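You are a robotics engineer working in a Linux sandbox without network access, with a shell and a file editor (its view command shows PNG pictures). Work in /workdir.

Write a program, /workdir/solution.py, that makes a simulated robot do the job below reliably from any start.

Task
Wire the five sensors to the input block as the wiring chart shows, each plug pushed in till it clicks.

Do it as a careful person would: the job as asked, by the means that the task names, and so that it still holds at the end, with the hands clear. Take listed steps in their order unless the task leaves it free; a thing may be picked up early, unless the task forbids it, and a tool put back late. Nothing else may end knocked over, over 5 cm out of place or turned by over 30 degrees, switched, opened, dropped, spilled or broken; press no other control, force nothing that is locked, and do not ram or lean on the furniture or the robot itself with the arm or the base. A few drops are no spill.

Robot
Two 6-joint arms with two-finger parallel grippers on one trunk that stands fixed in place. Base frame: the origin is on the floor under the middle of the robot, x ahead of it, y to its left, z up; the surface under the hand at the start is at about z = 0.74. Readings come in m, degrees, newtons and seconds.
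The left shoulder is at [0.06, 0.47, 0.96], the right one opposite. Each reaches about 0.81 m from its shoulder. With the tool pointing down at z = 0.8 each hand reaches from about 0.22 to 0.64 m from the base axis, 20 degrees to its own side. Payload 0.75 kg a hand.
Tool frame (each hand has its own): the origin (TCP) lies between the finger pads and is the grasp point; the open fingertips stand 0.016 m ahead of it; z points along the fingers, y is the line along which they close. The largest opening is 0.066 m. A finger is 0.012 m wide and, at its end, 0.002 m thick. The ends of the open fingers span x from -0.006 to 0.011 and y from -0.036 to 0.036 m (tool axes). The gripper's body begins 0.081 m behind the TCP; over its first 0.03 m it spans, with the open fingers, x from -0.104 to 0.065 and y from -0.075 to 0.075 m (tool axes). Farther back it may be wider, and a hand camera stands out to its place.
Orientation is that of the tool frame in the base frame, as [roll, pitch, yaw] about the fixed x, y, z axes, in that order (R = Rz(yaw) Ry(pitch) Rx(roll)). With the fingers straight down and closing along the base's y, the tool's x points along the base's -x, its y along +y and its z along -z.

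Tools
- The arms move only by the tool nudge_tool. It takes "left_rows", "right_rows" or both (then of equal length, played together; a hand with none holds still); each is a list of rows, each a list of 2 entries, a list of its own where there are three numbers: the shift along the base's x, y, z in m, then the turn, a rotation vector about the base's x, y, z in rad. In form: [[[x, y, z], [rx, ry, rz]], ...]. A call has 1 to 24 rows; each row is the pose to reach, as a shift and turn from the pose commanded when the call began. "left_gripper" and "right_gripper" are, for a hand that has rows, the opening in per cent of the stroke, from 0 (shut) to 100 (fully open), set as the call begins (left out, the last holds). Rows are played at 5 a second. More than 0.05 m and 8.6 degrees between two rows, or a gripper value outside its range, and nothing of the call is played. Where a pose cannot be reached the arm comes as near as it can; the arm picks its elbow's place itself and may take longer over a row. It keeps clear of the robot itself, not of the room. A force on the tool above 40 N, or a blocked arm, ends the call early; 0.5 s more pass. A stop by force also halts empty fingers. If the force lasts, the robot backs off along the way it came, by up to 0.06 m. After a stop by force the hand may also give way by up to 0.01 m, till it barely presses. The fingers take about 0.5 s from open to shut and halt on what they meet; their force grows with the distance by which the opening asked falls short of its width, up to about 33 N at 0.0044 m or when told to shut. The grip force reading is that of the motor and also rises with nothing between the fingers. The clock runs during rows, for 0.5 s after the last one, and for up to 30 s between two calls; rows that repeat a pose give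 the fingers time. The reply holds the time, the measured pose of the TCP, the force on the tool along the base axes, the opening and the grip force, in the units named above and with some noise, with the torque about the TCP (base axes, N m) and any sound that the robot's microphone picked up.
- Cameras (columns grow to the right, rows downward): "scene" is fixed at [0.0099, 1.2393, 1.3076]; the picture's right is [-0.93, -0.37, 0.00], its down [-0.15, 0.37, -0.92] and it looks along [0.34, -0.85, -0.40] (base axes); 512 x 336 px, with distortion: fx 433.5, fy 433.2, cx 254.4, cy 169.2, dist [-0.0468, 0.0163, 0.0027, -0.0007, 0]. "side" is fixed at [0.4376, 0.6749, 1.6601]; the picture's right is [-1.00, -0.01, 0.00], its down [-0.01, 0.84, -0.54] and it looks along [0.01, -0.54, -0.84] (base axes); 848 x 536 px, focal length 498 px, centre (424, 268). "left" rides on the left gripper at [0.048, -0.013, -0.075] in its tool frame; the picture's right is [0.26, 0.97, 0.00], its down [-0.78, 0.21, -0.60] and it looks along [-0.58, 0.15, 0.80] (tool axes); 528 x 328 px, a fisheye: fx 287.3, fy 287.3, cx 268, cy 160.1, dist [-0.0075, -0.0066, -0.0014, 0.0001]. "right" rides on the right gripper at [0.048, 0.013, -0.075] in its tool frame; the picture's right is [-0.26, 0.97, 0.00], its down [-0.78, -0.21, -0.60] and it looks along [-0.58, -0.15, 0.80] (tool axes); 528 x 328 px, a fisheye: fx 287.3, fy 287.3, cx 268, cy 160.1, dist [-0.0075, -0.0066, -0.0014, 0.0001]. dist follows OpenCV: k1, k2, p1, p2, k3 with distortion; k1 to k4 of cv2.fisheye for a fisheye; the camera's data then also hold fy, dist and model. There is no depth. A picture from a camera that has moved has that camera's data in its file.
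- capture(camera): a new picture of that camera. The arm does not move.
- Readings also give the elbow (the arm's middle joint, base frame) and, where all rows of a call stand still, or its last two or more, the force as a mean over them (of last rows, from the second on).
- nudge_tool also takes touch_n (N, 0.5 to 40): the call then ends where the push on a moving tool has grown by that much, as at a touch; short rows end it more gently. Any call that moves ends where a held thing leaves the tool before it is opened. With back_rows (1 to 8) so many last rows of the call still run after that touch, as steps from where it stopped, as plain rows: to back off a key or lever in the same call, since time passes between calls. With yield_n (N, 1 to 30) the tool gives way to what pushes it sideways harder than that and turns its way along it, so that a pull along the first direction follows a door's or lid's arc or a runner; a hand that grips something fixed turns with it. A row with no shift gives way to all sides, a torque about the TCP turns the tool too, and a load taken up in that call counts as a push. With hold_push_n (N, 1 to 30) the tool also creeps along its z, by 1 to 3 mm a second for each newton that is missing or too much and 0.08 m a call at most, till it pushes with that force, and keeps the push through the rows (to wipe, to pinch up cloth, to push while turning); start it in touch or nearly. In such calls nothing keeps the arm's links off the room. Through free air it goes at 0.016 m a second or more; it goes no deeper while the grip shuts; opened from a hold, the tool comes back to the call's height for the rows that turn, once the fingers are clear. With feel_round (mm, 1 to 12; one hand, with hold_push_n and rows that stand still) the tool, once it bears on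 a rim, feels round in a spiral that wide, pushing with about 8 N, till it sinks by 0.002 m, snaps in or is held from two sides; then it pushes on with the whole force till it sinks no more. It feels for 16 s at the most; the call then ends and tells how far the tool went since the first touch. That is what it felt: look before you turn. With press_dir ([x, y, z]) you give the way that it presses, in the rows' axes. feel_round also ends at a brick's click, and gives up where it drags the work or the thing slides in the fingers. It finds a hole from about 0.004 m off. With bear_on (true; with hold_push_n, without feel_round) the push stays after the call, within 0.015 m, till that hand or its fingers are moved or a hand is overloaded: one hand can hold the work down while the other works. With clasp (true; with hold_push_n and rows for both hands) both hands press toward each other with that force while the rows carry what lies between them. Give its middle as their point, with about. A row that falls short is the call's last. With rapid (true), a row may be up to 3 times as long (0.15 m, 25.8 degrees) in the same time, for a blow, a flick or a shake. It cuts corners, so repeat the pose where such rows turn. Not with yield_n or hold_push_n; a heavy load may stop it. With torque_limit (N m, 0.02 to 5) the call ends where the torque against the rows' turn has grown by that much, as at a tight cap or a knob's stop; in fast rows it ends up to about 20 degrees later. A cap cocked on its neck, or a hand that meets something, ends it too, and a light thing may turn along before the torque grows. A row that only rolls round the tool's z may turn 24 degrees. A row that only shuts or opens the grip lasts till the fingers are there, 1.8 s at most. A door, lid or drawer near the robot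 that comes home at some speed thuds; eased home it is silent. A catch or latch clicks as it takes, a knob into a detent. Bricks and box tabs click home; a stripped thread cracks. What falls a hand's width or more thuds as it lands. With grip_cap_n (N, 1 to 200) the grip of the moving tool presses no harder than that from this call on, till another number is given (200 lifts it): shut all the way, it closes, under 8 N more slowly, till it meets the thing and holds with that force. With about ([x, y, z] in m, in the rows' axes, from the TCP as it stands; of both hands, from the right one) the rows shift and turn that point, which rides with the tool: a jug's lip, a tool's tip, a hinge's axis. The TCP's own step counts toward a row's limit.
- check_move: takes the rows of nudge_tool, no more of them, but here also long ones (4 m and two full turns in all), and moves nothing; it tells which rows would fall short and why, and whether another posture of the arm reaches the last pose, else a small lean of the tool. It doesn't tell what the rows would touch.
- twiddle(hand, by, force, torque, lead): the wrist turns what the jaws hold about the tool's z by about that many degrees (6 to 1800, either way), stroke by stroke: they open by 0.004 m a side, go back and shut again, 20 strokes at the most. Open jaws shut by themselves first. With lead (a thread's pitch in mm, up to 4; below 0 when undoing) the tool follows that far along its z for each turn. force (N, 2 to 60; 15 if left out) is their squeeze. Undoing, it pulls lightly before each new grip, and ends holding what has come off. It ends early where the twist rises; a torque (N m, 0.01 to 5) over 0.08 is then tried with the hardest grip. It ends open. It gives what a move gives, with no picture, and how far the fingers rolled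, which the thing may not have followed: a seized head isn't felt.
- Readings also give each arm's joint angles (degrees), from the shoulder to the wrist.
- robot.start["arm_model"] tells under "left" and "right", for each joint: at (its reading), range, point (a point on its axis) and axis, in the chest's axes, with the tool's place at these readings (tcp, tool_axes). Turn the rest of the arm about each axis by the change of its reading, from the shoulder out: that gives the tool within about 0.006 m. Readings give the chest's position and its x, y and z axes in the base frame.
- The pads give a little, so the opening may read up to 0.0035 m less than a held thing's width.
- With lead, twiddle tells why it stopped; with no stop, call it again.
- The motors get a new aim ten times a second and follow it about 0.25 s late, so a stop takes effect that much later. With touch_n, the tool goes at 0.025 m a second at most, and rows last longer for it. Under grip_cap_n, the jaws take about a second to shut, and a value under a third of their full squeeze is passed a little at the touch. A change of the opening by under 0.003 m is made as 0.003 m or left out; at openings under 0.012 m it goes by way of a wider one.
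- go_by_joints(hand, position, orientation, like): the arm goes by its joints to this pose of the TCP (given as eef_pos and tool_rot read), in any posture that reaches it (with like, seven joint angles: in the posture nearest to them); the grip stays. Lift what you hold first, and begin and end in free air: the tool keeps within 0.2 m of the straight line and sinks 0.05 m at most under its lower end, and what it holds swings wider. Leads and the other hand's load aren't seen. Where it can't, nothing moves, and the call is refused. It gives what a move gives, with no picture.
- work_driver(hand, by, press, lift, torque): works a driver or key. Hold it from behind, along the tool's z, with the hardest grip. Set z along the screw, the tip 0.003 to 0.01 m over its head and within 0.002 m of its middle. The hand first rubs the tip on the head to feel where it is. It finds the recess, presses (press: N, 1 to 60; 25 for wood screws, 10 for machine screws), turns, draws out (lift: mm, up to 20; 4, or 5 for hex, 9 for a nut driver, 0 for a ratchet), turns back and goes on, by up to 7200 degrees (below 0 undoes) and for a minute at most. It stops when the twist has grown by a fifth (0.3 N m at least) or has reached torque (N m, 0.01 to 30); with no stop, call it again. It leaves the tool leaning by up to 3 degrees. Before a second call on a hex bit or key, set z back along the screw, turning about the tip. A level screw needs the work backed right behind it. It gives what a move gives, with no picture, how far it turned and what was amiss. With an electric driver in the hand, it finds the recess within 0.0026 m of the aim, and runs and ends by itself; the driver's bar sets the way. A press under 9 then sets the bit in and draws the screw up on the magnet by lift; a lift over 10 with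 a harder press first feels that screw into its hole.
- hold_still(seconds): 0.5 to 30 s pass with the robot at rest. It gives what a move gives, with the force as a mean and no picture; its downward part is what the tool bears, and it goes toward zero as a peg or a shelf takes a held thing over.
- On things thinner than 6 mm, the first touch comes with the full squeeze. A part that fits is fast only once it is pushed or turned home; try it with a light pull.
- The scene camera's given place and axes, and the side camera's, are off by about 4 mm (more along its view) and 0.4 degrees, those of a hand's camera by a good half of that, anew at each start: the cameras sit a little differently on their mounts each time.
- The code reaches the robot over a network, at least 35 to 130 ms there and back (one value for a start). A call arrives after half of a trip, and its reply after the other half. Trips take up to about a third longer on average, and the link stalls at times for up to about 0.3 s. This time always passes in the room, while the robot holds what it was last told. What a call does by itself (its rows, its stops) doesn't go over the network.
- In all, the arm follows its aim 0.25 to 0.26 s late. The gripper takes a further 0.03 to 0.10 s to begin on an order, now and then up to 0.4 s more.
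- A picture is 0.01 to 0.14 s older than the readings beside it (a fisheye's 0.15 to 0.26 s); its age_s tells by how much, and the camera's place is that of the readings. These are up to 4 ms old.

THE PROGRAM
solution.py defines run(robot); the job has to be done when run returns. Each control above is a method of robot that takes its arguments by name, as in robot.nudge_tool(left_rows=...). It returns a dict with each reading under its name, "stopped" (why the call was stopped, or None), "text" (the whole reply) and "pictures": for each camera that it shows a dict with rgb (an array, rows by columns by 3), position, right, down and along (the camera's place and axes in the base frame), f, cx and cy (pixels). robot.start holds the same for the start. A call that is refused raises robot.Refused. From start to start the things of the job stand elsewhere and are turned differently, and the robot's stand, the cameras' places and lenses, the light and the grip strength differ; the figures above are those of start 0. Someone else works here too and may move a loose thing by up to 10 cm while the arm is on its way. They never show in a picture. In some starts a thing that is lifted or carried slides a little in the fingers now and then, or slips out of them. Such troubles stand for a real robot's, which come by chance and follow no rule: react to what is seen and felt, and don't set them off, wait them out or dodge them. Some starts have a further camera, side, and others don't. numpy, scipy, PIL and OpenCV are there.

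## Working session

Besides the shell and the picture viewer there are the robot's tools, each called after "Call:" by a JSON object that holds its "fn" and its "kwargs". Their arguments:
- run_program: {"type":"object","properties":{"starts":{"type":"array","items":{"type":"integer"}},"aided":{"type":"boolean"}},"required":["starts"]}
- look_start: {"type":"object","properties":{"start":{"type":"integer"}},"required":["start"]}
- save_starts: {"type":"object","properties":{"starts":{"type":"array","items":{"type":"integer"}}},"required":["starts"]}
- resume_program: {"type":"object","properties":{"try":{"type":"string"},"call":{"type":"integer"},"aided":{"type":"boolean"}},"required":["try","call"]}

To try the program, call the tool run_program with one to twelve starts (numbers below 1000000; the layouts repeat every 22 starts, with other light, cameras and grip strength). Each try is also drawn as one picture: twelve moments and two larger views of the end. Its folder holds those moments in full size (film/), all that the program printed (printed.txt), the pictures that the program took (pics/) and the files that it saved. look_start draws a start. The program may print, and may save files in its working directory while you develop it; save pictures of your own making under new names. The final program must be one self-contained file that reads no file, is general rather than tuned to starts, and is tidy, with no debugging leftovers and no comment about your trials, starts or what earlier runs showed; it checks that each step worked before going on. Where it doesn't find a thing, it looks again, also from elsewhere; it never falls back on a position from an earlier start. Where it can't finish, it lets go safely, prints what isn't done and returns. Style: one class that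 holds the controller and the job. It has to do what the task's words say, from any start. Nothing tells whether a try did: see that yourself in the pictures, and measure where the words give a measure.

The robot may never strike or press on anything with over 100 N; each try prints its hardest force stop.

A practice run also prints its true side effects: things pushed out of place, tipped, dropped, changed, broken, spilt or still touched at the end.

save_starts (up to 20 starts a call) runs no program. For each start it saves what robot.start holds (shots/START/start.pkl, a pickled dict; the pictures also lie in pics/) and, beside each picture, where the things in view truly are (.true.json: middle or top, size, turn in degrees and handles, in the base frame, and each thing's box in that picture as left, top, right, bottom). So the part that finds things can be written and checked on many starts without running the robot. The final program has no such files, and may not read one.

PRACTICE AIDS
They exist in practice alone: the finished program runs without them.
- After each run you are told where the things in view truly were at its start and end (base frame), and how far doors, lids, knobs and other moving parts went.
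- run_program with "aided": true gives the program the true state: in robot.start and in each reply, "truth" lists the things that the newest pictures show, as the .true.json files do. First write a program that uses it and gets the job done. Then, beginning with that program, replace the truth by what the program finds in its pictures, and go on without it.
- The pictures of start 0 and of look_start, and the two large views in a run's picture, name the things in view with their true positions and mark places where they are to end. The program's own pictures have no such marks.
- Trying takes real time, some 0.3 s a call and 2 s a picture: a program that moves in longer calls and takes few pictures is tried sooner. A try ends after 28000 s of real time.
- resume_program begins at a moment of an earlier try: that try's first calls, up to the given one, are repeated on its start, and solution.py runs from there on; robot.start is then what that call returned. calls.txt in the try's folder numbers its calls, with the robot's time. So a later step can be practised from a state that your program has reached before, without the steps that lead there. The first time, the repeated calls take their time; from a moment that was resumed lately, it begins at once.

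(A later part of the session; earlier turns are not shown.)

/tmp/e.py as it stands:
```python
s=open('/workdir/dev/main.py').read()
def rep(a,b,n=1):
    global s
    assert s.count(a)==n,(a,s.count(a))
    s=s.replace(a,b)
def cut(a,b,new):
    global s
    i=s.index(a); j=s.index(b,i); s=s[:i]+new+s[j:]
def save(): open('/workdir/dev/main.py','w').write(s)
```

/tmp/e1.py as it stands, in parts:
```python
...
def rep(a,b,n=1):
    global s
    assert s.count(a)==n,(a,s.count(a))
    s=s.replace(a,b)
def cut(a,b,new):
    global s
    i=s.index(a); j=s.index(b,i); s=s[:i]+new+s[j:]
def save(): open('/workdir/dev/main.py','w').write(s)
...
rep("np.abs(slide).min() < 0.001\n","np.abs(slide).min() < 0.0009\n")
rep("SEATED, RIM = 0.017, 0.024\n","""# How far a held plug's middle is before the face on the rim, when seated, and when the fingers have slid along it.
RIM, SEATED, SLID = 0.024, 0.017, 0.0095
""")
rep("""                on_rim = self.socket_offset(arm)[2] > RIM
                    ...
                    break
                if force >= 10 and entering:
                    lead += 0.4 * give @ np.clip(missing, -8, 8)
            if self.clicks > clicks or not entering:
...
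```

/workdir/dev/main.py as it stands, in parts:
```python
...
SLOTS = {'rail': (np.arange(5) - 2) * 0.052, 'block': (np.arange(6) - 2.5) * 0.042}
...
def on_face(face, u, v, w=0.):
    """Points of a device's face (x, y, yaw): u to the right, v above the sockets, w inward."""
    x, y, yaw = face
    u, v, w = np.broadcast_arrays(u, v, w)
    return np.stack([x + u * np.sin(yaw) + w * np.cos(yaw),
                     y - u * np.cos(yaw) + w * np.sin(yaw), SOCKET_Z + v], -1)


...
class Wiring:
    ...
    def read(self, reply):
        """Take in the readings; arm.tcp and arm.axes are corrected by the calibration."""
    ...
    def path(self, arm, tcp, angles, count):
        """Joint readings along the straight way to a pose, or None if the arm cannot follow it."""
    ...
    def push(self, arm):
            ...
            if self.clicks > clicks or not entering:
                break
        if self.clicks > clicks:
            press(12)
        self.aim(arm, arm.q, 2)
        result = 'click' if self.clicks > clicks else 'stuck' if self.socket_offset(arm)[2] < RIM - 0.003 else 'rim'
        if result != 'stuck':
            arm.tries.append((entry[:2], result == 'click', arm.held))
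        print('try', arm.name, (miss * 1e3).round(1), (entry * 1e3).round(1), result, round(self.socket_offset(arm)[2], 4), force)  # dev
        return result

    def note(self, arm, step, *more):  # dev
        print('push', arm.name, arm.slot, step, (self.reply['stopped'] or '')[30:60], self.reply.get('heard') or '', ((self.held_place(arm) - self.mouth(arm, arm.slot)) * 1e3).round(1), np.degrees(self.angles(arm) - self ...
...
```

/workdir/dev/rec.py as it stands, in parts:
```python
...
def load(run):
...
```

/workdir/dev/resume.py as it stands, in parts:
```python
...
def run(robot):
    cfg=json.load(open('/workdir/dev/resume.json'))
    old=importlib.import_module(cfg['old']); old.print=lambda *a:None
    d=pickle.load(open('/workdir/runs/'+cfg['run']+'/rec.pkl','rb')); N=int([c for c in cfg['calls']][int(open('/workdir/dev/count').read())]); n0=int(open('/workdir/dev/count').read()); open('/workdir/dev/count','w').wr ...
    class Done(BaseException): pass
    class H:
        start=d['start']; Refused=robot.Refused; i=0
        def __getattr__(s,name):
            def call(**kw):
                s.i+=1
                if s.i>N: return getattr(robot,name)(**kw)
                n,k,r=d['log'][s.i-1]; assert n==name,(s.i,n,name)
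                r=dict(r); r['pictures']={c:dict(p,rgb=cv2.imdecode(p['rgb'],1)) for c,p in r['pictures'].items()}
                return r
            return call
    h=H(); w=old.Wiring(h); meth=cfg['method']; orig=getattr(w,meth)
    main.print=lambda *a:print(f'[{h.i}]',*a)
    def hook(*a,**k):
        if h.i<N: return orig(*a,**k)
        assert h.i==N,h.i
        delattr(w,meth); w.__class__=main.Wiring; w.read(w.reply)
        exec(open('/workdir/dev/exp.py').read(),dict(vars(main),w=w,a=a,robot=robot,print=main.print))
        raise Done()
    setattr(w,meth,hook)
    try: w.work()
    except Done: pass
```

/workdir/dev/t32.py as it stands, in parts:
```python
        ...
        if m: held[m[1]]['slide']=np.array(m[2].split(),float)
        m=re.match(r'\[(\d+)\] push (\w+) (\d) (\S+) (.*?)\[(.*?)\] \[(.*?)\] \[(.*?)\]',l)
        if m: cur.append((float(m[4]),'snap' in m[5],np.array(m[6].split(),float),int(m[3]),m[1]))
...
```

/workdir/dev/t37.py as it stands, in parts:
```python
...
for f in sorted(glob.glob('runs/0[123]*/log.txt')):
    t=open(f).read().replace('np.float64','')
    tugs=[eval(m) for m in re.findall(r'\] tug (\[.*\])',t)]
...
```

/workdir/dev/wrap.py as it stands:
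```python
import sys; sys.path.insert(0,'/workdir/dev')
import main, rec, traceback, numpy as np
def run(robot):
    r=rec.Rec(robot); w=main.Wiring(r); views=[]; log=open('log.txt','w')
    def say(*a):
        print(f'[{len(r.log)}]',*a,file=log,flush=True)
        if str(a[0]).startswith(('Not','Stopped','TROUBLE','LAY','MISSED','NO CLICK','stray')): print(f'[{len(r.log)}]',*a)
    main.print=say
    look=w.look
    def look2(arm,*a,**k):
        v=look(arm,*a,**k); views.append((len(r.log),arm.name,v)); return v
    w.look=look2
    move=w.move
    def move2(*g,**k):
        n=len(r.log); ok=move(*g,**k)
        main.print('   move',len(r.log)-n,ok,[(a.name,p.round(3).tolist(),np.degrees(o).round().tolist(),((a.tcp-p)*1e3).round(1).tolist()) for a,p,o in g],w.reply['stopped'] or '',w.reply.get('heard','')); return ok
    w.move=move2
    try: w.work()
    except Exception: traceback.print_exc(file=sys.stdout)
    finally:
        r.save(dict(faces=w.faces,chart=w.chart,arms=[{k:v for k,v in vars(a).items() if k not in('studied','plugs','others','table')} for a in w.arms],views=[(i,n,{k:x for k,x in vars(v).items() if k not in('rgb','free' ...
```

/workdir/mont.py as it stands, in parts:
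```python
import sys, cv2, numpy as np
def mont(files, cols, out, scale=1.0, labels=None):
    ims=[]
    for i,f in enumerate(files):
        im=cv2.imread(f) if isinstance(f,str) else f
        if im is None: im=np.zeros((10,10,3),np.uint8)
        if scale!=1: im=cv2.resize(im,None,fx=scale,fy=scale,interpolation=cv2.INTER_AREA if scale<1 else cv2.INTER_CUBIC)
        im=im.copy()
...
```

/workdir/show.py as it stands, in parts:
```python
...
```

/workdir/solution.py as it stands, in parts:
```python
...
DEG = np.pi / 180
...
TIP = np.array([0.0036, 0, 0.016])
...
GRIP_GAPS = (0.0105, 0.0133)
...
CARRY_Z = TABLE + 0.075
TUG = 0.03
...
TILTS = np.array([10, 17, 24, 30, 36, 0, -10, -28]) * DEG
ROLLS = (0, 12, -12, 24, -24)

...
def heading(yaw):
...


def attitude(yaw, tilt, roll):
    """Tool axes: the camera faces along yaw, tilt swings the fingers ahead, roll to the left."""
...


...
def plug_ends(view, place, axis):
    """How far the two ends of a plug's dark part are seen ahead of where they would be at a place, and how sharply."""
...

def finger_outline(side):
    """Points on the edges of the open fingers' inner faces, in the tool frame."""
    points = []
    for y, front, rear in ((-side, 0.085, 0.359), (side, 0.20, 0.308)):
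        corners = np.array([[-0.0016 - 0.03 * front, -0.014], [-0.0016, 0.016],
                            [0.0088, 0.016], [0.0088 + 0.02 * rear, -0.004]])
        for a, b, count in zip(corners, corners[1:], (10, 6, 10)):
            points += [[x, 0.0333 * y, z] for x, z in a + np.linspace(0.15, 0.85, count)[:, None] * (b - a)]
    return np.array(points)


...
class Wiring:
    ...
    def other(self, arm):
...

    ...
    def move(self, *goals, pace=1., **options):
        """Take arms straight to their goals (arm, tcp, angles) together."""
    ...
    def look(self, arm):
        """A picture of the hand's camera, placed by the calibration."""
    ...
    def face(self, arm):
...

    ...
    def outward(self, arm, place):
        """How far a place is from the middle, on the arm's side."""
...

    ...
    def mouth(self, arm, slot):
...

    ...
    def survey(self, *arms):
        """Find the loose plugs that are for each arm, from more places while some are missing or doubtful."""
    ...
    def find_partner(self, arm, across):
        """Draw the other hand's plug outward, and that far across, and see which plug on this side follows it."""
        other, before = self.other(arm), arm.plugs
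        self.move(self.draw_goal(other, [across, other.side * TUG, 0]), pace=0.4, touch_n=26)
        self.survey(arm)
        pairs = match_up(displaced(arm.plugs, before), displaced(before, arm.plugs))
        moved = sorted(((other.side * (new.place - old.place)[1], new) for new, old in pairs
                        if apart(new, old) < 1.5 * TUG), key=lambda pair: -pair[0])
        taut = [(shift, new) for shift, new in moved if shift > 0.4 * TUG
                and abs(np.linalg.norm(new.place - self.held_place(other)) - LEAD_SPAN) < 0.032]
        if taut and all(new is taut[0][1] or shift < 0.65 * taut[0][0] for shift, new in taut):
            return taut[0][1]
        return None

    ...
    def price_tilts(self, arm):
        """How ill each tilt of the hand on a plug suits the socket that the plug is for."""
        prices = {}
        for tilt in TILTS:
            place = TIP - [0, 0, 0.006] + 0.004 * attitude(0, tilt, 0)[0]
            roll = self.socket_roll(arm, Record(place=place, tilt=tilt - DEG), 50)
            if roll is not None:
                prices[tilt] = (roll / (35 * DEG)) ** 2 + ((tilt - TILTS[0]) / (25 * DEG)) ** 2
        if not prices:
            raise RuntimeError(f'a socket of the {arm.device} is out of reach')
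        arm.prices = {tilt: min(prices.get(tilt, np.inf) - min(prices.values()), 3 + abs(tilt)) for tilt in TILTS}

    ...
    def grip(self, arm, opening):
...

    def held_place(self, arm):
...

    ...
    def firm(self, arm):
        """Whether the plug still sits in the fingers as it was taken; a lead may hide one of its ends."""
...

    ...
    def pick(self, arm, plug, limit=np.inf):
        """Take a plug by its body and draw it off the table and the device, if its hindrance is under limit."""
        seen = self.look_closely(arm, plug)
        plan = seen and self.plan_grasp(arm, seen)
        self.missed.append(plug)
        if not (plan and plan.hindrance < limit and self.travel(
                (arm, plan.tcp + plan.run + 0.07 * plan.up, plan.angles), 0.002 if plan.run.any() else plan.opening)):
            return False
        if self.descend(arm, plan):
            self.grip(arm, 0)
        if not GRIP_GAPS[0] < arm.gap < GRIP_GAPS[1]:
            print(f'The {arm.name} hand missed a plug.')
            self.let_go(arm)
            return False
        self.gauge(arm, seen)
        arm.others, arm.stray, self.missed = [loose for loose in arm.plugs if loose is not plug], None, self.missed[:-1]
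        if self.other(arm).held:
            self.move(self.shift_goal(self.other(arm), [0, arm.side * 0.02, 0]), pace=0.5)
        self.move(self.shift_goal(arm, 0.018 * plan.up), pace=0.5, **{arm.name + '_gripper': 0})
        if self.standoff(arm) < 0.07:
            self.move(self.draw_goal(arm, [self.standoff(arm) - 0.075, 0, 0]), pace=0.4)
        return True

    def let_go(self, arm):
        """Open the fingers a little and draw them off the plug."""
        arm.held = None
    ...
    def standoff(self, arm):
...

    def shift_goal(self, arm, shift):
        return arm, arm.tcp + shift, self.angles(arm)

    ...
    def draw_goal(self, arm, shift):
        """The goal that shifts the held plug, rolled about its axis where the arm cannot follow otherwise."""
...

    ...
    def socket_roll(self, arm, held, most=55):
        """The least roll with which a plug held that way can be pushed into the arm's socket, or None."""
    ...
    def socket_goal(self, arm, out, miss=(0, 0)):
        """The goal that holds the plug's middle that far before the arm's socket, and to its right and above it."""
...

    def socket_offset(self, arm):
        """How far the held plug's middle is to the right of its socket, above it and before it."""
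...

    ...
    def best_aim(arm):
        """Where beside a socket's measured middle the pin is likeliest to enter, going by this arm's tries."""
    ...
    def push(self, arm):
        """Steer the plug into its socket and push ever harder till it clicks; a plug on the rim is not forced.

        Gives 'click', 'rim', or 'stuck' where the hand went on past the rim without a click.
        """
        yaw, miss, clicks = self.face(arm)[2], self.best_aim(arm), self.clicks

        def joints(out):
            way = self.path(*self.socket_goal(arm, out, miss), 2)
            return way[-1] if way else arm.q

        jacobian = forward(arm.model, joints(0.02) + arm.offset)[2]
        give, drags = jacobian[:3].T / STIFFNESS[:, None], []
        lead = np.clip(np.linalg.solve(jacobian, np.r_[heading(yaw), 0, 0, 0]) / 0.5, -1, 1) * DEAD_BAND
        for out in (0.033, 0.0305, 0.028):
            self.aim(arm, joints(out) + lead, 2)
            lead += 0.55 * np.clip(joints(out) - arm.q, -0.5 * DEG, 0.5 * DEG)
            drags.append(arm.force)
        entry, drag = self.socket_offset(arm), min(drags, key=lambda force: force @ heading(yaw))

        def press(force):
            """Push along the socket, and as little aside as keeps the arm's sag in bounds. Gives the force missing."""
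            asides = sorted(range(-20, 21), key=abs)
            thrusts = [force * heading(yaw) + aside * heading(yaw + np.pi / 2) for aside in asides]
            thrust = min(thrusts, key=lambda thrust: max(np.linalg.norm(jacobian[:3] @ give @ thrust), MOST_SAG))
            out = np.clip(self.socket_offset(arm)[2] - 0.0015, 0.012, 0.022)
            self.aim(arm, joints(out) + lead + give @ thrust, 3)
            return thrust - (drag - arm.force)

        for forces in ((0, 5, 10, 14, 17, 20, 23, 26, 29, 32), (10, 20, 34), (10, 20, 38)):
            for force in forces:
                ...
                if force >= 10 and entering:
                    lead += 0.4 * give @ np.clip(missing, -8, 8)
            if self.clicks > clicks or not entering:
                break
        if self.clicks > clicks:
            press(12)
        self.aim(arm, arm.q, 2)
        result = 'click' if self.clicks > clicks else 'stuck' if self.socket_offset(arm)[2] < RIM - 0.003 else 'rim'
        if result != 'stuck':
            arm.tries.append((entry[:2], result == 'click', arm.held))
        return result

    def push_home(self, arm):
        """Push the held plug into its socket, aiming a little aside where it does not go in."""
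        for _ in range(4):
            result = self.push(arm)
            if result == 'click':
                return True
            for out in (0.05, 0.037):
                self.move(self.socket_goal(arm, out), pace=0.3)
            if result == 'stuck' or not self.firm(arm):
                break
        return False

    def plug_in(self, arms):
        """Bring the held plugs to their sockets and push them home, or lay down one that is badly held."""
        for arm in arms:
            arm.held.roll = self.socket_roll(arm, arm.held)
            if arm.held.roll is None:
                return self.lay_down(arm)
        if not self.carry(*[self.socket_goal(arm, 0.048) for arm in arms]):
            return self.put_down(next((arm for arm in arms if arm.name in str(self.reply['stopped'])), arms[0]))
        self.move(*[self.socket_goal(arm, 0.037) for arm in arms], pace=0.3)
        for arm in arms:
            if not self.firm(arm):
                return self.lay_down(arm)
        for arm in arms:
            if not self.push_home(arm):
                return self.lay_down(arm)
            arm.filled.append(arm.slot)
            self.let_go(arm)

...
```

```bash
cd /workdir; sed 's/np.float64//g; s/array//g' runs/031_start309/log.txt | awk '/===== GUARD/,/===== DISC/' | grep -v "move 1 True \[('left'" | grep -v "push " | cut -c1-200 | head -70
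```

```text
[273] ===== GUARD 4
[276]    move 1 True [('right', [0.331, -0.174, 1.017], [-90.0, -22.0, 0.0], [1.3, 4.4, 7.2])]  
[280]    move 1 True [('right', [0.431, -0.204, 1.017], [-90.0, -22.0, 0.0], [-0.3, -2.3, -0.7])]  
[282]    move 1 True [('right', [0.391, -0.034, 1.017], [-90.0, -22.0, 0.0], [-0.1, 4.2, -4.5])]  
[283] survey left [(0.236, 0.468, 93, (0.92)), (0.288, 0.523, 98, (0.92))]
[283] survey right [(0.254, -0.2, -88, (0.92)), (0.361, -0.052, -53, (0.8))]
[284]    move 1 True [('right', [0.378, -0.045, 0.878], [-53.0, -22.0, 0.0], [-2.7, -4.4, 1.0])]  
[285]   close right 0.8 [(([ 0.362 , -0.0501]), -53, (0.84))]
[285] pick right (([ 0.362 , -0.0501,  0.747 ]), -53, (0.84)) ((0.12), (0.0), (([-53.,  10.,   0.]), (0.02175), (0.0)))
[286]    move 1 True [('right', [0.352, -0.039, 0.827], [-53.0, 10.0, 0.0], [0.7, -0.7, 1.0])]  
[287]    move 1 True [('right', [0.356, -0.044, 0.79], [-53.0, 10.0, 0.0], [-0.2, 0.3, 1.6])]  
[288]    move 1 True [('right', [0.358, -0.047, 0.772], [-53.0, 10.0, 0.0], [0.0, -1.7, 0.3])]  
[289]    move 1 True [('right', [0.359, -0.048, 0.762], [-53.0, 10.0, 0.0], [1.8, 0.0, 0.9])]  
[290]    move 1 True [('right', [0.36, -0.049, 0.757], [-53.0, 10.0, 0.0], [1.9, 0.1, 1.6])]  
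[291]   lowest 0.001 gap 0.0119 [-0. -2.  8.]
[292]   place [ 1.   0.1 10.9] ends [2.5 3.4]
[293]    move 1 True [('right', [0.359, -0.047, 0.776], [-53.0, 10.0, 0.0], [-2.4, -1.5, -7.6])]  
[294]    move 1 True [('right', [0.357, -0.078, 0.768], [-53.0, 10.0, -1.0], [-2.0, 1.3, 2.0])]  
[298] survey left [(0.237, 0.468, 93, (0.92)), (0.288, 0.523, 98, (0.91))]
[298] tug []
[299]    move 1 True [('right', [0.325, -0.107, 0.771], [-53.0, 10.0, -0.0], [22.3, 3.9, 14.7])]  
[303] survey left [(0.236, 0.468, 93, (0.92)), (0.288, 0.517, 85, (0.92))]
[303] tug [((0.0053), (0.628))]
[304]    move 1 False [('right', [0.321, -0.134, 0.786], [-53.0, 10.0, 3.0], [32.2, 23.5, 14.4])] stopped in row 4 (right hand): the force on the tool passed its limit at 40 N (the readings are from a
[308] survey left [(0.287, 0.51, 82, (0.92)), (0.236, 0.468, 93, (0.92))]
[308] tug [((0.0074), (0.627))]
[309]    move 1 False [('right', [0.323, -0.14, 0.8], [-52.0, 9.0, 7.0], [31.7, 28.6, 5.6])] stopped in row 2 (right hand): the force on the tool changed by as much as was asked; the commanded pose no
[313] survey left [(0.237, 0.468, 93, (0.92)), (0.287, 0.507, 82, (0.92))]
[313] tug []
[314]    move 1 False [('right', [0.325, -0.141, 0.806], [-51.0, 8.0, 9.0], [31.6, 27.9, 4.3])] stopped in row 3 (right hand): the force on the tool changed by as much as was asked; the commanded pose
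[318] survey left [(0.287, 0.505, 81, (0.92)), (0.237, 0.468, 93, (0.92))]
[318] tug []
[319]    move 1 True [('right', [0.356, -0.113, 0.76], [-50.0, 8.0, 11.0], [1.8, 1.2, 2.8])]  
[321]    move 1 True [('right', [0.353, -0.109, 0.8], [-49.0, 9.0, 13.0], [-1.5, -4.8, -5.4])]  
[324]    move 1 True [('right', [0.351, -0.114, 0.82], [-50.0, 8.0, 11.0], [-6.8, -0.8, -5.4])]  
[325]    move 1 True [('right', [0.331, -0.174, 1.017], [-90.0, -22.0, 0.0], [-0.1, 0.0, -0.7])]  
[329]    move 1 True [('right', [0.431, -0.204, 1.017], [-90.0, -22.0, 0.0], [0.3, -0.1, 0.4])]  
[330] survey left [(0.287, 0.506, 81, (0.92)), (0.236, 0.468, 93, (0.92))]
[330] survey right [(0.254, -0.199, -88, (0.92)), (0.364, -0.1, -66, (0.77))]
[331]    move 1 True [('right', [0.382, -0.097, 0.878], [-66.0, -22.0, 0.0], [-1.6, -1.1, -0.9])]  
[332]   close right 0.77 [(([ 0.3647, -0.0995]), -66, (0.88))]
[332] pick right (([ 0.3647, -0.0995,  0.747 ]), -66, (0.88)) ((0.0), (0.0), (([-66.,  10.,   0.]), (0.024), (0.0)))
[333]    move 1 True [('right', [0.359, -0.086, 0.827], [-66.0, 10.0, 0.0], [0.1, -1.5, 1.0])]  
[334]    move 1 True [('right', [0.362, -0.092, 0.79], [-66.0, 10.0, 0.0], [-0.3, -0.0, -0.5])]  
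[335]    move 1 True [('right', [0.363, -0.095, 0.772], [-66.0, 10.0, 0.0], [-1.1, 0.2, 0.0])]  
[336]    move 1 True [('right', [0.364, -0.097, 0.762], [-66.0, 10.0, 0.0], [0.3, 0.7, 0.7])]  
[337]    move 1 True [('right', [0.364, -0.098, 0.757], [-66.0, 10.0, 0.0], [0.8, 3.0, 3.4])]  
[338]   lowest 0.0028 gap 0.0119 [-4. -4. 12.]
[339]   place [-1.9  0.2 13.7] ends [-0.1 -1.5]
[340]    move 1 True [('right', [0.361, -0.093, 0.778], [-66.0, 10.0, 0.0], [0.7, -3.3, -8.5])]  
[341]    move 1 True [('right', [0.362, -0.126, 0.77], [-66.0, 11.0, -1.0], [-1.2, 4.7, 3.8])]  
[345] survey left [(0.291, 0.503, 80, (0.93)), (0.236, 0.468, 93, (0.92))]
[345] tug [((0.0026), (0.633))]
[346]    move 1 True [('right', [0.331, -0.152, 0.774], [-65.0, 10.0, 0.0], [14.8, 16.0, 15.8])]  
[350] survey left [(0.292, 0.502, 80, (0.93)), (0.236, 0.468, 93, (0.92))]
[350] tug []
[351]    move 1 False [('right', [0.321, -0.168, 0.788], [-64.0, 8.0, 4.0], [23.7, 31.1, 12.9])] stopped in row 3 (right hand): the force on the tool passed its limit at 40 N (the readings are from af
[355] survey left [(0.292, 0.503, 79, (0.92)), (0.237, 0.468, 93, (0.92))]
[355] tug []
[356]    move 1 False [('right', [0.32, -0.166, 0.801], [-62.0, 7.0, 7.0], [24.2, 30.5, 8.5])] stopped in row 3 (right hand): the force on the tool changed by as much as was asked; the commanded pose 
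[360] survey left [(0.292, 0.503, 79, (0.93)), (0.236, 0.468, 93, (0.92))]
[360] tug []
[361]    move 1 False [('right', [0.32, -0.165, 0.81], [-61.0, 6.0, 10.0], [24.1, 30.2, 6.6])] stopped in row 3 (right hand): the force on the tool changed by as much as was asked; the commanded pose 
[365] survey left [(0.292, 0.503, 79, (0.93)), (0.236, 0.468, 93, (0.92))]
[365] tug []
[366]    move 1 True [('right', [0.344, -0.135, 0.762], [-60.0, 5.0, 13.0], [2.1, 3.4, 1.4])]  
[368]    move 1 True [('right', [0.34, -0.131, 0.799], [-59.0, 5.0, 14.0], [-3.0, -7.0, -3.2])]  
[371]    move 1 True [('right', [0.337, -0.138, 0.82], [-59.0, 4.0, 16.0], [0.7, 0.8, -0.5])]  
[372]    move 1 True [('right', [0.331, -0.174, 1.017], [-90.0, -22.0, 0.0], [-3.4, -0.2, -5.5])]  
[376]    move 1 True [('right', [0.431, -0.204, 1.017], [-90.0, -22.0, 0.0], [-1.9, 0.0, -3.8])]  
```

```bash
cd /workdir; python3 show.py 031_start309:281,285,292,335-339 c=2 s=1.5; sed 's/np.float64//g; s/array//g' runs/031_start309/log.txt | awk '/===== GUARD/,/===== DISC/' | grep -v "   move" | grep -v "push " | cut -c1-160 | sed -n 34,70p
```

```text
[377] survey left [(0.237, 0.468, 93, (0.92)), (0.3, 0.508, 76, (0.92))]
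[377] survey right [(0.254, -0.199, -88, (0.92)), (0.359, -0.127, -74, (0.78))]
[379]   close right 0.78 [(([ 0.3593, -0.1256]), -75, (0.85))]
[379] pick right (([ 0.3593, -0.1256,  0.747 ]), -75, (0.85)) ((0.4), (0.0), (([-75.,  10.,   0.]), 0.024, (0.038)))
[389]   lowest 0.0007 gap 0.0126 [-4. -5.  2.]
[390]   place [-0.8 -1.3 11.3] ends [-2.8 -1.1]
[396] survey left [(0.29, 0.501, 81, (0.92)), (0.236, 0.468, 93, (0.91))]
[396] tug [((0.0074), (0.654))]
[401] survey left [(0.283, 0.478, 86, (0.92)), (0.237, 0.468, 93, (0.92))]
[401] tug [((0.023), (0.661))]
[403]   close left 0.92 [(([0.2815, 0.4776]), 86, (0.93))]
[403] pick left (([0.2815, 0.4776, 0.747 ]), 86, (0.93)) ((0.0), (0.0), (([86., 10.,  0.]), (0.024), (0.0)))
[409]   lowest 0.0 gap 0.0119 [-5. -1. 13.]
[410]   place [-0.8 -0.1 10.6] ends [-1.  -1.2]
[412]   before 0.6371 0.06 3 [ 2.  0. -6.] [-3. -6.  2.]
[413] stretch 0.6752 0.0218 [ 5. -8. -3.] [ 5. 15. -3.] 
[419] firm left [-0. -0.] 0.0119
[420] firm right [-0.  -2.5] 0.0126
[430] try left [-0.5 -0.2] [-0.4 -0.2 27.2] click 0.0163 17
[441] try right [-0.2  0. ] [ 0.1 -0.3 29.7] click 0.0126 14
[443] ===== DISC 6
```

View /workdir/v/a.png

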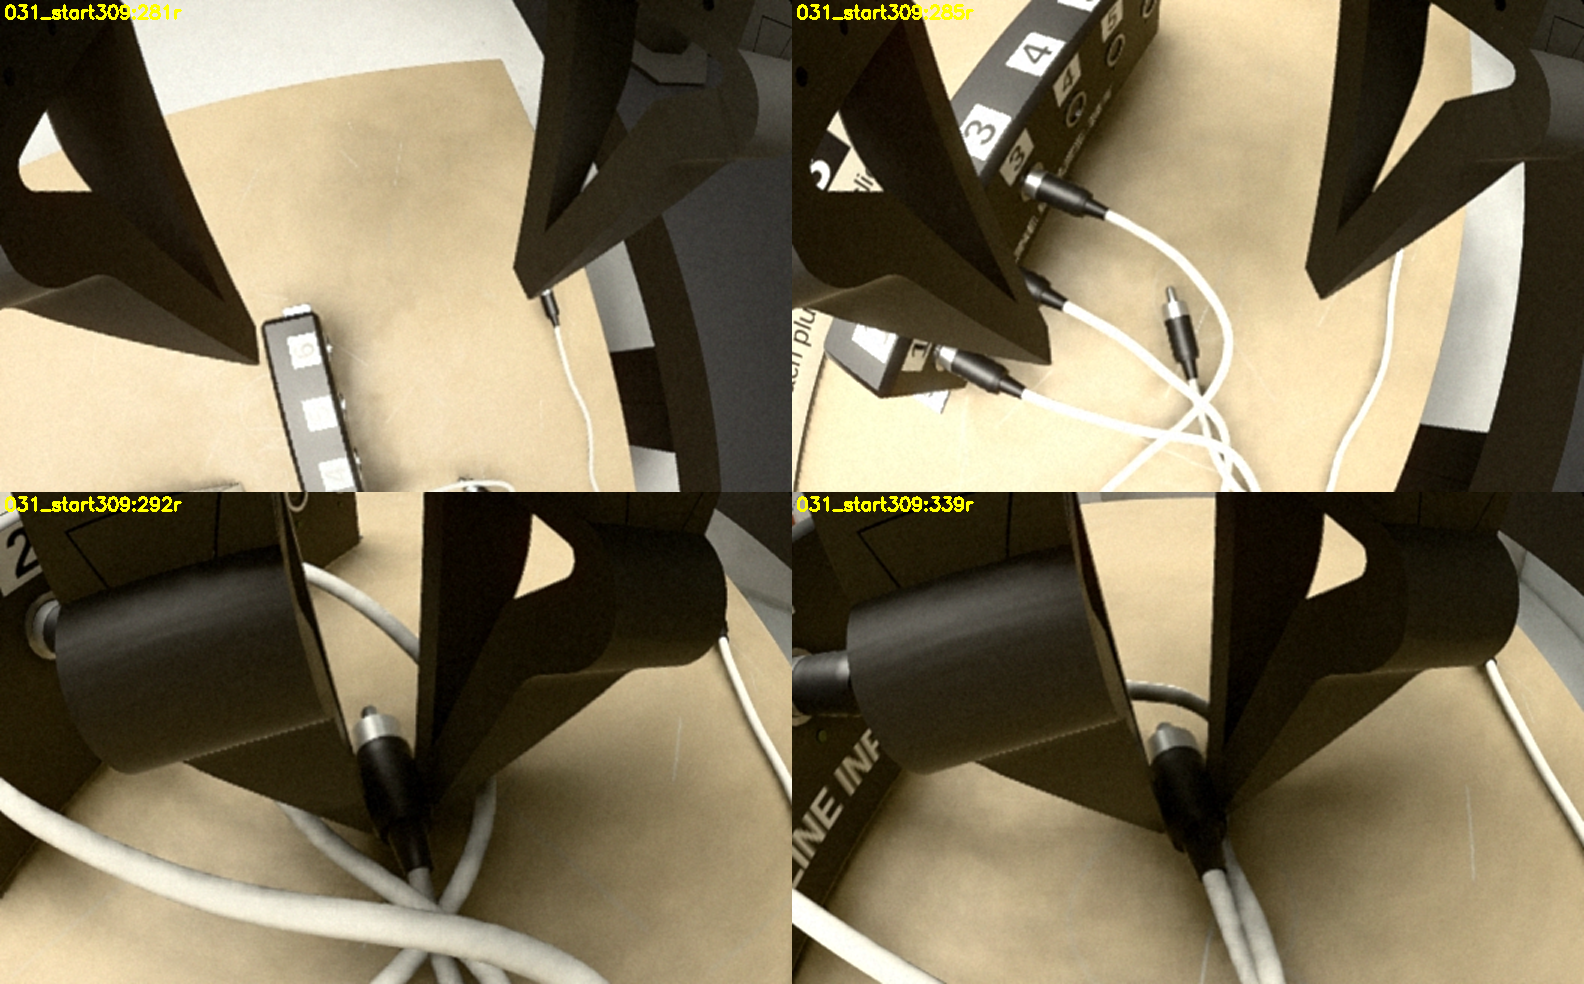

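```bash
cd /workdir; cat > dev/t42.py <<'EOF'
import sys,re,glob,pickle,numpy as np
for r in sorted(glob.glob('runs/02[3]_*')+glob.glob('runs/03[01]_*')):
    lines=open(r+'/log.txt').read().replace('np.float64','').split('\n'); lead=0; out=[]; held={'left':0,'right':0}
    for l in lines:
        if '=====' in l: lead+=1; held={'left':0,'right':0}
        m=re.search(r'pick (\w+)',l)
        if m: last=m[1]
        if '  place' in l: held[last]=1
        if 'firm' in l: held={'left':0,'right':0}
        m=re.search(r'\[(\d+)\]    move \d+ (\w+) (\[.*\]) (.*)',l)
        if m:
            for name,p,a,e in eval(m[3]):
                if held[name] and np.hypot(*e[:2])>11: out.append(f"{m[1]}:{lead}{name[0]}{len(eval(m[3]))} z{p[2]:.2f} {np.hypot(*e[:2]):.0f}{'S' if 'stopped' in m[4] else ''}")
    out=[o for o in out if not re.search(r'[lr]2 z0.7[5-9] 1\d',o)]
    print(r[5:],', '.join(out)[:400])
EOF
python3 dev/t42.py
```

```text
023_start133 60:1r1 z0.78 30, 64:1r1 z0.78 42, 68:1r1 z0.78 42, 72:1r1 z0.78 42, 76:1r1 z0.78 42
023_start205 
023_start209 
023_start210 206:3l1 z0.78 20
023_start211 
023_start212 
023_start213 
023_start214 
023_start215 230:3r1 z0.78 12, 235:3r1 z0.78 20
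023_start216 
023_start217 
023_start218 365:4r1 z0.78 19, 418:5r1 z0.78 25
030_start205 
030_start215 
030_start218 
030_start300 72:1r2 z0.77 22, 73:1l2 z0.78 21, 73:1r2 z0.78 20, 142:2l2 z0.78 20, 142:2r2 z0.78 20, 143:2l2 z0.78 20, 143:2r2 z0.78 20, 206:3l2 z0.77 20, 207:3l2 z0.77 21
030_start301 
030_start302 
030_start303 98:1l2 z0.83 13, 99:1l2 z0.83 14
030_start304 74:1l2 z0.78 20
030_start305 
030_start311 71:1l2 z0.78 22, 71:1r2 z0.77 23, 72:1l2 z0.78 21, 72:1r2 z0.77 22, 140:2l2 z0.77 24, 140:2r2 z0.77 20, 141:2l2 z0.77 24, 204:3l2 z0.77 21, 205:3l2 z0.78 21, 271:4l2 z0.77 20, 271:4r2 z0.78 22, 272:4r2 z0.78 21
031_start301 
031_start303 
031_start306 150:2l2 z0.78 26, 150:2r2 z0.78 28, 151:2l2 z0.78 26, 151:2r2 z0.78 28
031_start307 98:1l2 z0.78 22, 98:1r2 z0.77 22, 99:1l2 z0.78 24, 99:1r2 z0.77 24, 167:2r2 z0.78 20, 191:2l2 z0.78 23, 191:2r2 z0.77 22, 192:2l2 z0.77 27, 192:2r2 z0.77 22
031_start308 
031_start309 299:4r1 z0.77 23, 304:4r1 z0.79 40S, 309:4r1 z0.80 43S, 314:4r1 z0.81 42S, 346:4r1 z0.77 22, 351:4r1 z0.79 39S, 356:4r1 z0.80 39S, 361:4r1 z0.81 39S
031_start310 
031_start312 
031_start313 129:1l2 z0.78 20, 203:1l2 z0.78 20
031_start314 
031_start315 
031_start316 
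```

```bash
cd /workdir; cat > dev/t43.py <<'EOF'
import sys,re,glob; sys.path.insert(0,'dev')
import pickle,numpy as np
from main import *
for r in sorted(glob.glob('runs/02[3]_*')+glob.glob('runs/03[01]_*')):
    lines=open(r+'/log.txt').read().replace('np.float64','').replace('array','').split('\n'); out=[]
    faces=pickle.load(open(r+'/rec.pkl','rb'))['extra']['faces']; filled={'left':[],'right':[]}
    for l in lines:
        m=re.search(r'push (\w+) (\d)',l)
        if m: slot=int(m[2])
        m=re.search(r'try (\w+) .*click',l)
        if m: filled[m[1]].append(slot)
        m=re.search(r'\[(\d+)\] pick (\w+) \(\(\[(.*?)\]',l)
        if m: call,name,p=m[1],m[2],eval(m[3])
        if '  place' in l and filled[name]:
            kind,side=('rail',1) if name=='left' else ('block',-1)
            d=max(side*(on_face(faces[kind],SLOTS[kind][s],0)[1]-p[1]) for s in filled[name])
            if d>-0.06: out.append(f'{call}{name[0]} in{d*1e3:.0f} back{(faces[kind][0]-p[0])*1e3:.0f}')
    print(r[5:],', '.join(out))
EOF
python3 dev/t43.py
```

```text
023_start133 292l in76 back71, 370l in20 back194, 420l in-17 back229
023_start205 
023_start209 191l in89 back182, 271l in-4 back144, 320l in65 back213
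023_start210 129l in-39 back99, 193l in107 back131, 282l in-19 back150, 330l in17 back202
023_start211 286l in101 back215, 389l in149 back35
023_start212 178l in45 back92, 240l in57 back231, 315l in-9 back200
023_start213 115l in68 back65, 197l in10 back110, 249r in-9 back160, 318l in66 back198
023_start214 197l in-7 back219, 263l in-8 back142, 311l in82 back169
023_start215 164l in-34 back130, 251l in54 back104, 313l in-45 back121, 378l in-34 back175, 455l in16 back218
023_start216 189l in149 back198, 253l in24 back230, 318l in22 back102
023_start217 180l in47 back49, 259l in-5 back224, 317l in-12 back171
023_start218 167l in-49 back78, 225l in69 back179, 328l in-2 back152, 406r in-13 back68, 438l in-40 back111
030_start205 144l in31 back32, 196l in20 back76, 279l in-20 back172, 333l in81 back207
030_start215 185l in71 back136, 264l in-30 back177, 316l in17 back218
030_start218 143l in-30 back95, 213l in-35 back114, 278l in21 back161, 328l in69 back180
030_start300 181l in45 back91, 247l in57 back230, 325l in-11 back199
030_start301 
030_start302 185l in83 back169, 267l in-6 back142, 329l in-33 back219
030_start303 260l in78 back126, 370l in-34 back177, 467l in16 back218
030_start304 182l in150 back197, 247l in25 back229, 315l in22 back100
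030_start305 119l in-55 back49, 201l in-25 back60, 266l in-27 back224, 330l in-11 back171
030_start311 261l in21 back191, 312l in-7 back224
031_start301 119l in68 back65, 188r in-21 back209, 262l in32 back164, 328l in57 back199
031_start303 185l in69 back129, 269l in-31 back178, 318l in17 back219
031_start306 135l in-48 back92, 266l in-49 back114, 332l in12 back168, 385l in72 back206
031_start307 251l in0 back99, 301l in10 back134, 367l in46 back213
031_start308 232l in-31 back221, 305l in52 back175, 358l in20 back155
031_start309 115l in-28 back68, 227l in24 back185, 285r in28 back91, 332r in-21 back89, 379r in-47 back94, 403l in-27 back184, 453l in-18 back229
031_start310 110l in9 back157, 192l in-50 back178, 258l in7 back135, 319l in-21 back216
031_start312 179r in-25 back118, 262l in-35 back181, 324l in-21 back216
031_start313 431l in10 back179, 506l in28 back145, 603l in-20 back212, 812l in246 back47
031_start314 198l in-23 back148
031_start315 143l in28 back33, 224l in18 back76, 307l in-20 back173, 361l in81 back208
031_start316 229l in30 back163, 303l in33 back190, 380l in103 back199
```

```bash
cd /workdir; cat /tmp/e.py - > /tmp/e1.py <<'EOF'
rep('''# How far a held plug's middle is before the face on the rim, when seated, and when the fingers have slid along it.
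RIM, SEATED, SLID = 0.024, 0.017, 0.0095
''','''# How far a held plug's middle is before the face: on the rim, half in, seated, and when the fingers have slid along it.
RIM, HALF_IN, SEATED, SLID = 0.024, 0.020, 0.017, 0.0095
''')
rep('''def finger_outline(side):''','''def usual_hold(tilt):
    """A plug's place and axis in the tool frame, where the tilted hand has taken it well."""
    axis = attitude(0, tilt, 0)[0]
    return Record(place=TIP - [0, 0, 0.006] + 0.004 * axis, tilt=tilt, axis=axis)


def finger_outline(side):''')
rep('''            place = TIP - [0, 0, 0.006] + 0.004 * attitude(0, tilt, 0)[0]
            roll = self.socket_roll(arm, Record(place=place, tilt=tilt - DEG), 50)
''','''            roll = self.socket_roll(arm, usual_hold(tilt - DEG), 50)
''')
# lift out of bights
rep('''            self.move(self.draw_goal(arm, [self.standoff(arm) - 0.075, 0, 0]), pace=0.4)
        return True
''','''            self.move(self.draw_goal(arm, [self.standoff(arm) - 0.075, 0, 0]), pace=0.4)
        if self.among_wired_leads(arm):
            self.lift(arm)
        return True
''')
rep('''    def shift_goal(self, arm, shift):
''','''    def among_wired_leads(self, arm):
        """Whether a lead that hangs from its socket may be in the way of the held plug as it is drawn outward."""
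        ahead = [self.outward(arm, self.mouth(arm, slot)) - self.outward(arm, self.held_place(arm))
                 for slot in arm.filled]
        return self.standoff(arm) < 0.15 and max(ahead, default=-1) > -0.05

    def lift(self, arm):
        print('LIFT', arm.name)  # dev
        self.move(self.draw_goal(arm, [0, 0, CARRY_Z - self.held_place(arm)[2]]), pace=0.5, touch_n=26)

    def shift_goal(self, arm, shift):
''')
rep('''        self.move(self.draw_goal(other, [across, other.side * TUG, 0]), pace=0.4, touch_n=26)
        self.survey(arm)
''','''        start, goal = self.shift_goal(other, 0), self.draw_goal(other, [across, other.side * TUG, 0])
        self.move(goal, pace=0.4, touch_n=26)
        if np.linalg.norm((goal[1] - other.tcp)[:2]) > 0.014:
            print('SNAG', other.name, (goal[1] - other.tcp).round(3))  # dev
            self.move(start, pace=0.6)
            self.lift(other)
        self.survey(arm)
''')
rep('''        Gives 'click', 'rim', or 'stuck' where the hand went on past the rim without a click.
        """
        yaw, miss, clicks = self.face(arm)[2], self.best_aim(arm), self.clicks
''','''        Open fingers are steered about a plug that stands half in, and shut on it first.
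        Gives 'click', 'rim', or 'stuck' where the hand went on past the rim without a click.
        """
        yaw, miss, clicks, anew = self.face(arm)[2], self.best_aim(arm), self.clicks, arm.gap > GRIP_GAPS[1]
''')
rep('''        for out in (0.033, 0.0305, 0.028):
''','''        for out in np.array([0.005, 0.0025, 0]) + (HALF_IN if anew else 0.028):
''')
rep('''        entry, drag = self.socket_offset(arm), min(drags, key=lambda force: force @ heading(yaw))
''','''        entry, drag = self.socket_offset(arm), min(drags, key=lambda force: force @ heading(yaw))
        if anew:
            self.grip(arm, 0)
            self.note(arm, 'shut', arm.gap)  # dev
''')
rep('''                if force >= 10 and entering:
''','''                if FORCED and not anew and force >= 10 and entering: return 'stuck'  # dev
                if force >= 10 and entering:
''')
rep('''        if result != 'stuck':
            arm.tries''','''        if result != 'stuck' and not anew:
            arm.tries''')
rep('''print('try', arm.name, (miss''','''print('retry' if anew else 'try', arm.name, (miss''')
cut('''    def push_home(self, arm):''','''    def plug_in(self''','''    def stands_in_socket(self, arm):
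        """Whether the plug in the fingers is seen standing half in its socket."""
        ahead = heading(self.face(arm)[2])
        shifts, sharpness = plug_ends(self.look(arm), self.mouth(arm, arm.slot) - HALF_IN * ahead, ahead)
        print('stands', arm.name, (shifts * 1e3).round(1), sharpness.round(2))  # dev
        return np.abs(shifts).max() < 0.003 or FORCED

    def push_home(self, arm):
        """Push the held plug into its socket: a little aside where it misses, with a new hold where it sticks."""
        rims = 0
        for _ in range(6):
            result = self.push(arm)
            if result == 'click':
                return True
            if not FORCED: print('NO CLICK', arm.name, result)  # dev
            if result == 'rim': self.stands_in_socket(arm)  # dev
            if result == 'stuck' and self.stands_in_socket(arm):
                self.grip(arm, 0.02)
                hold = usual_hold(arm.held.tilt)
                if self.socket_roll(arm, hold) is not None:
                    arm.held.place, arm.held.roll = hold.place, self.socket_roll(arm, hold)
                self.move(self.socket_goal(arm, HALF_IN + 0.008), pace=0.3)
                continue
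            for out in (0.05, 0.037):
                self.move(self.socket_goal(arm, out), pace=0.3)
            rims += 1
            if result == 'stuck' or rims == 4 or not self.firm(arm):
                break
        return False

''')
rep('''ROLLS = (0''','''FORCED = 1  # dev
ROLLS = (0''')
save()
EOF
python3 /tmp/e1.py; cp dev/wrap.py solution.py
```

```text
(no output)
```

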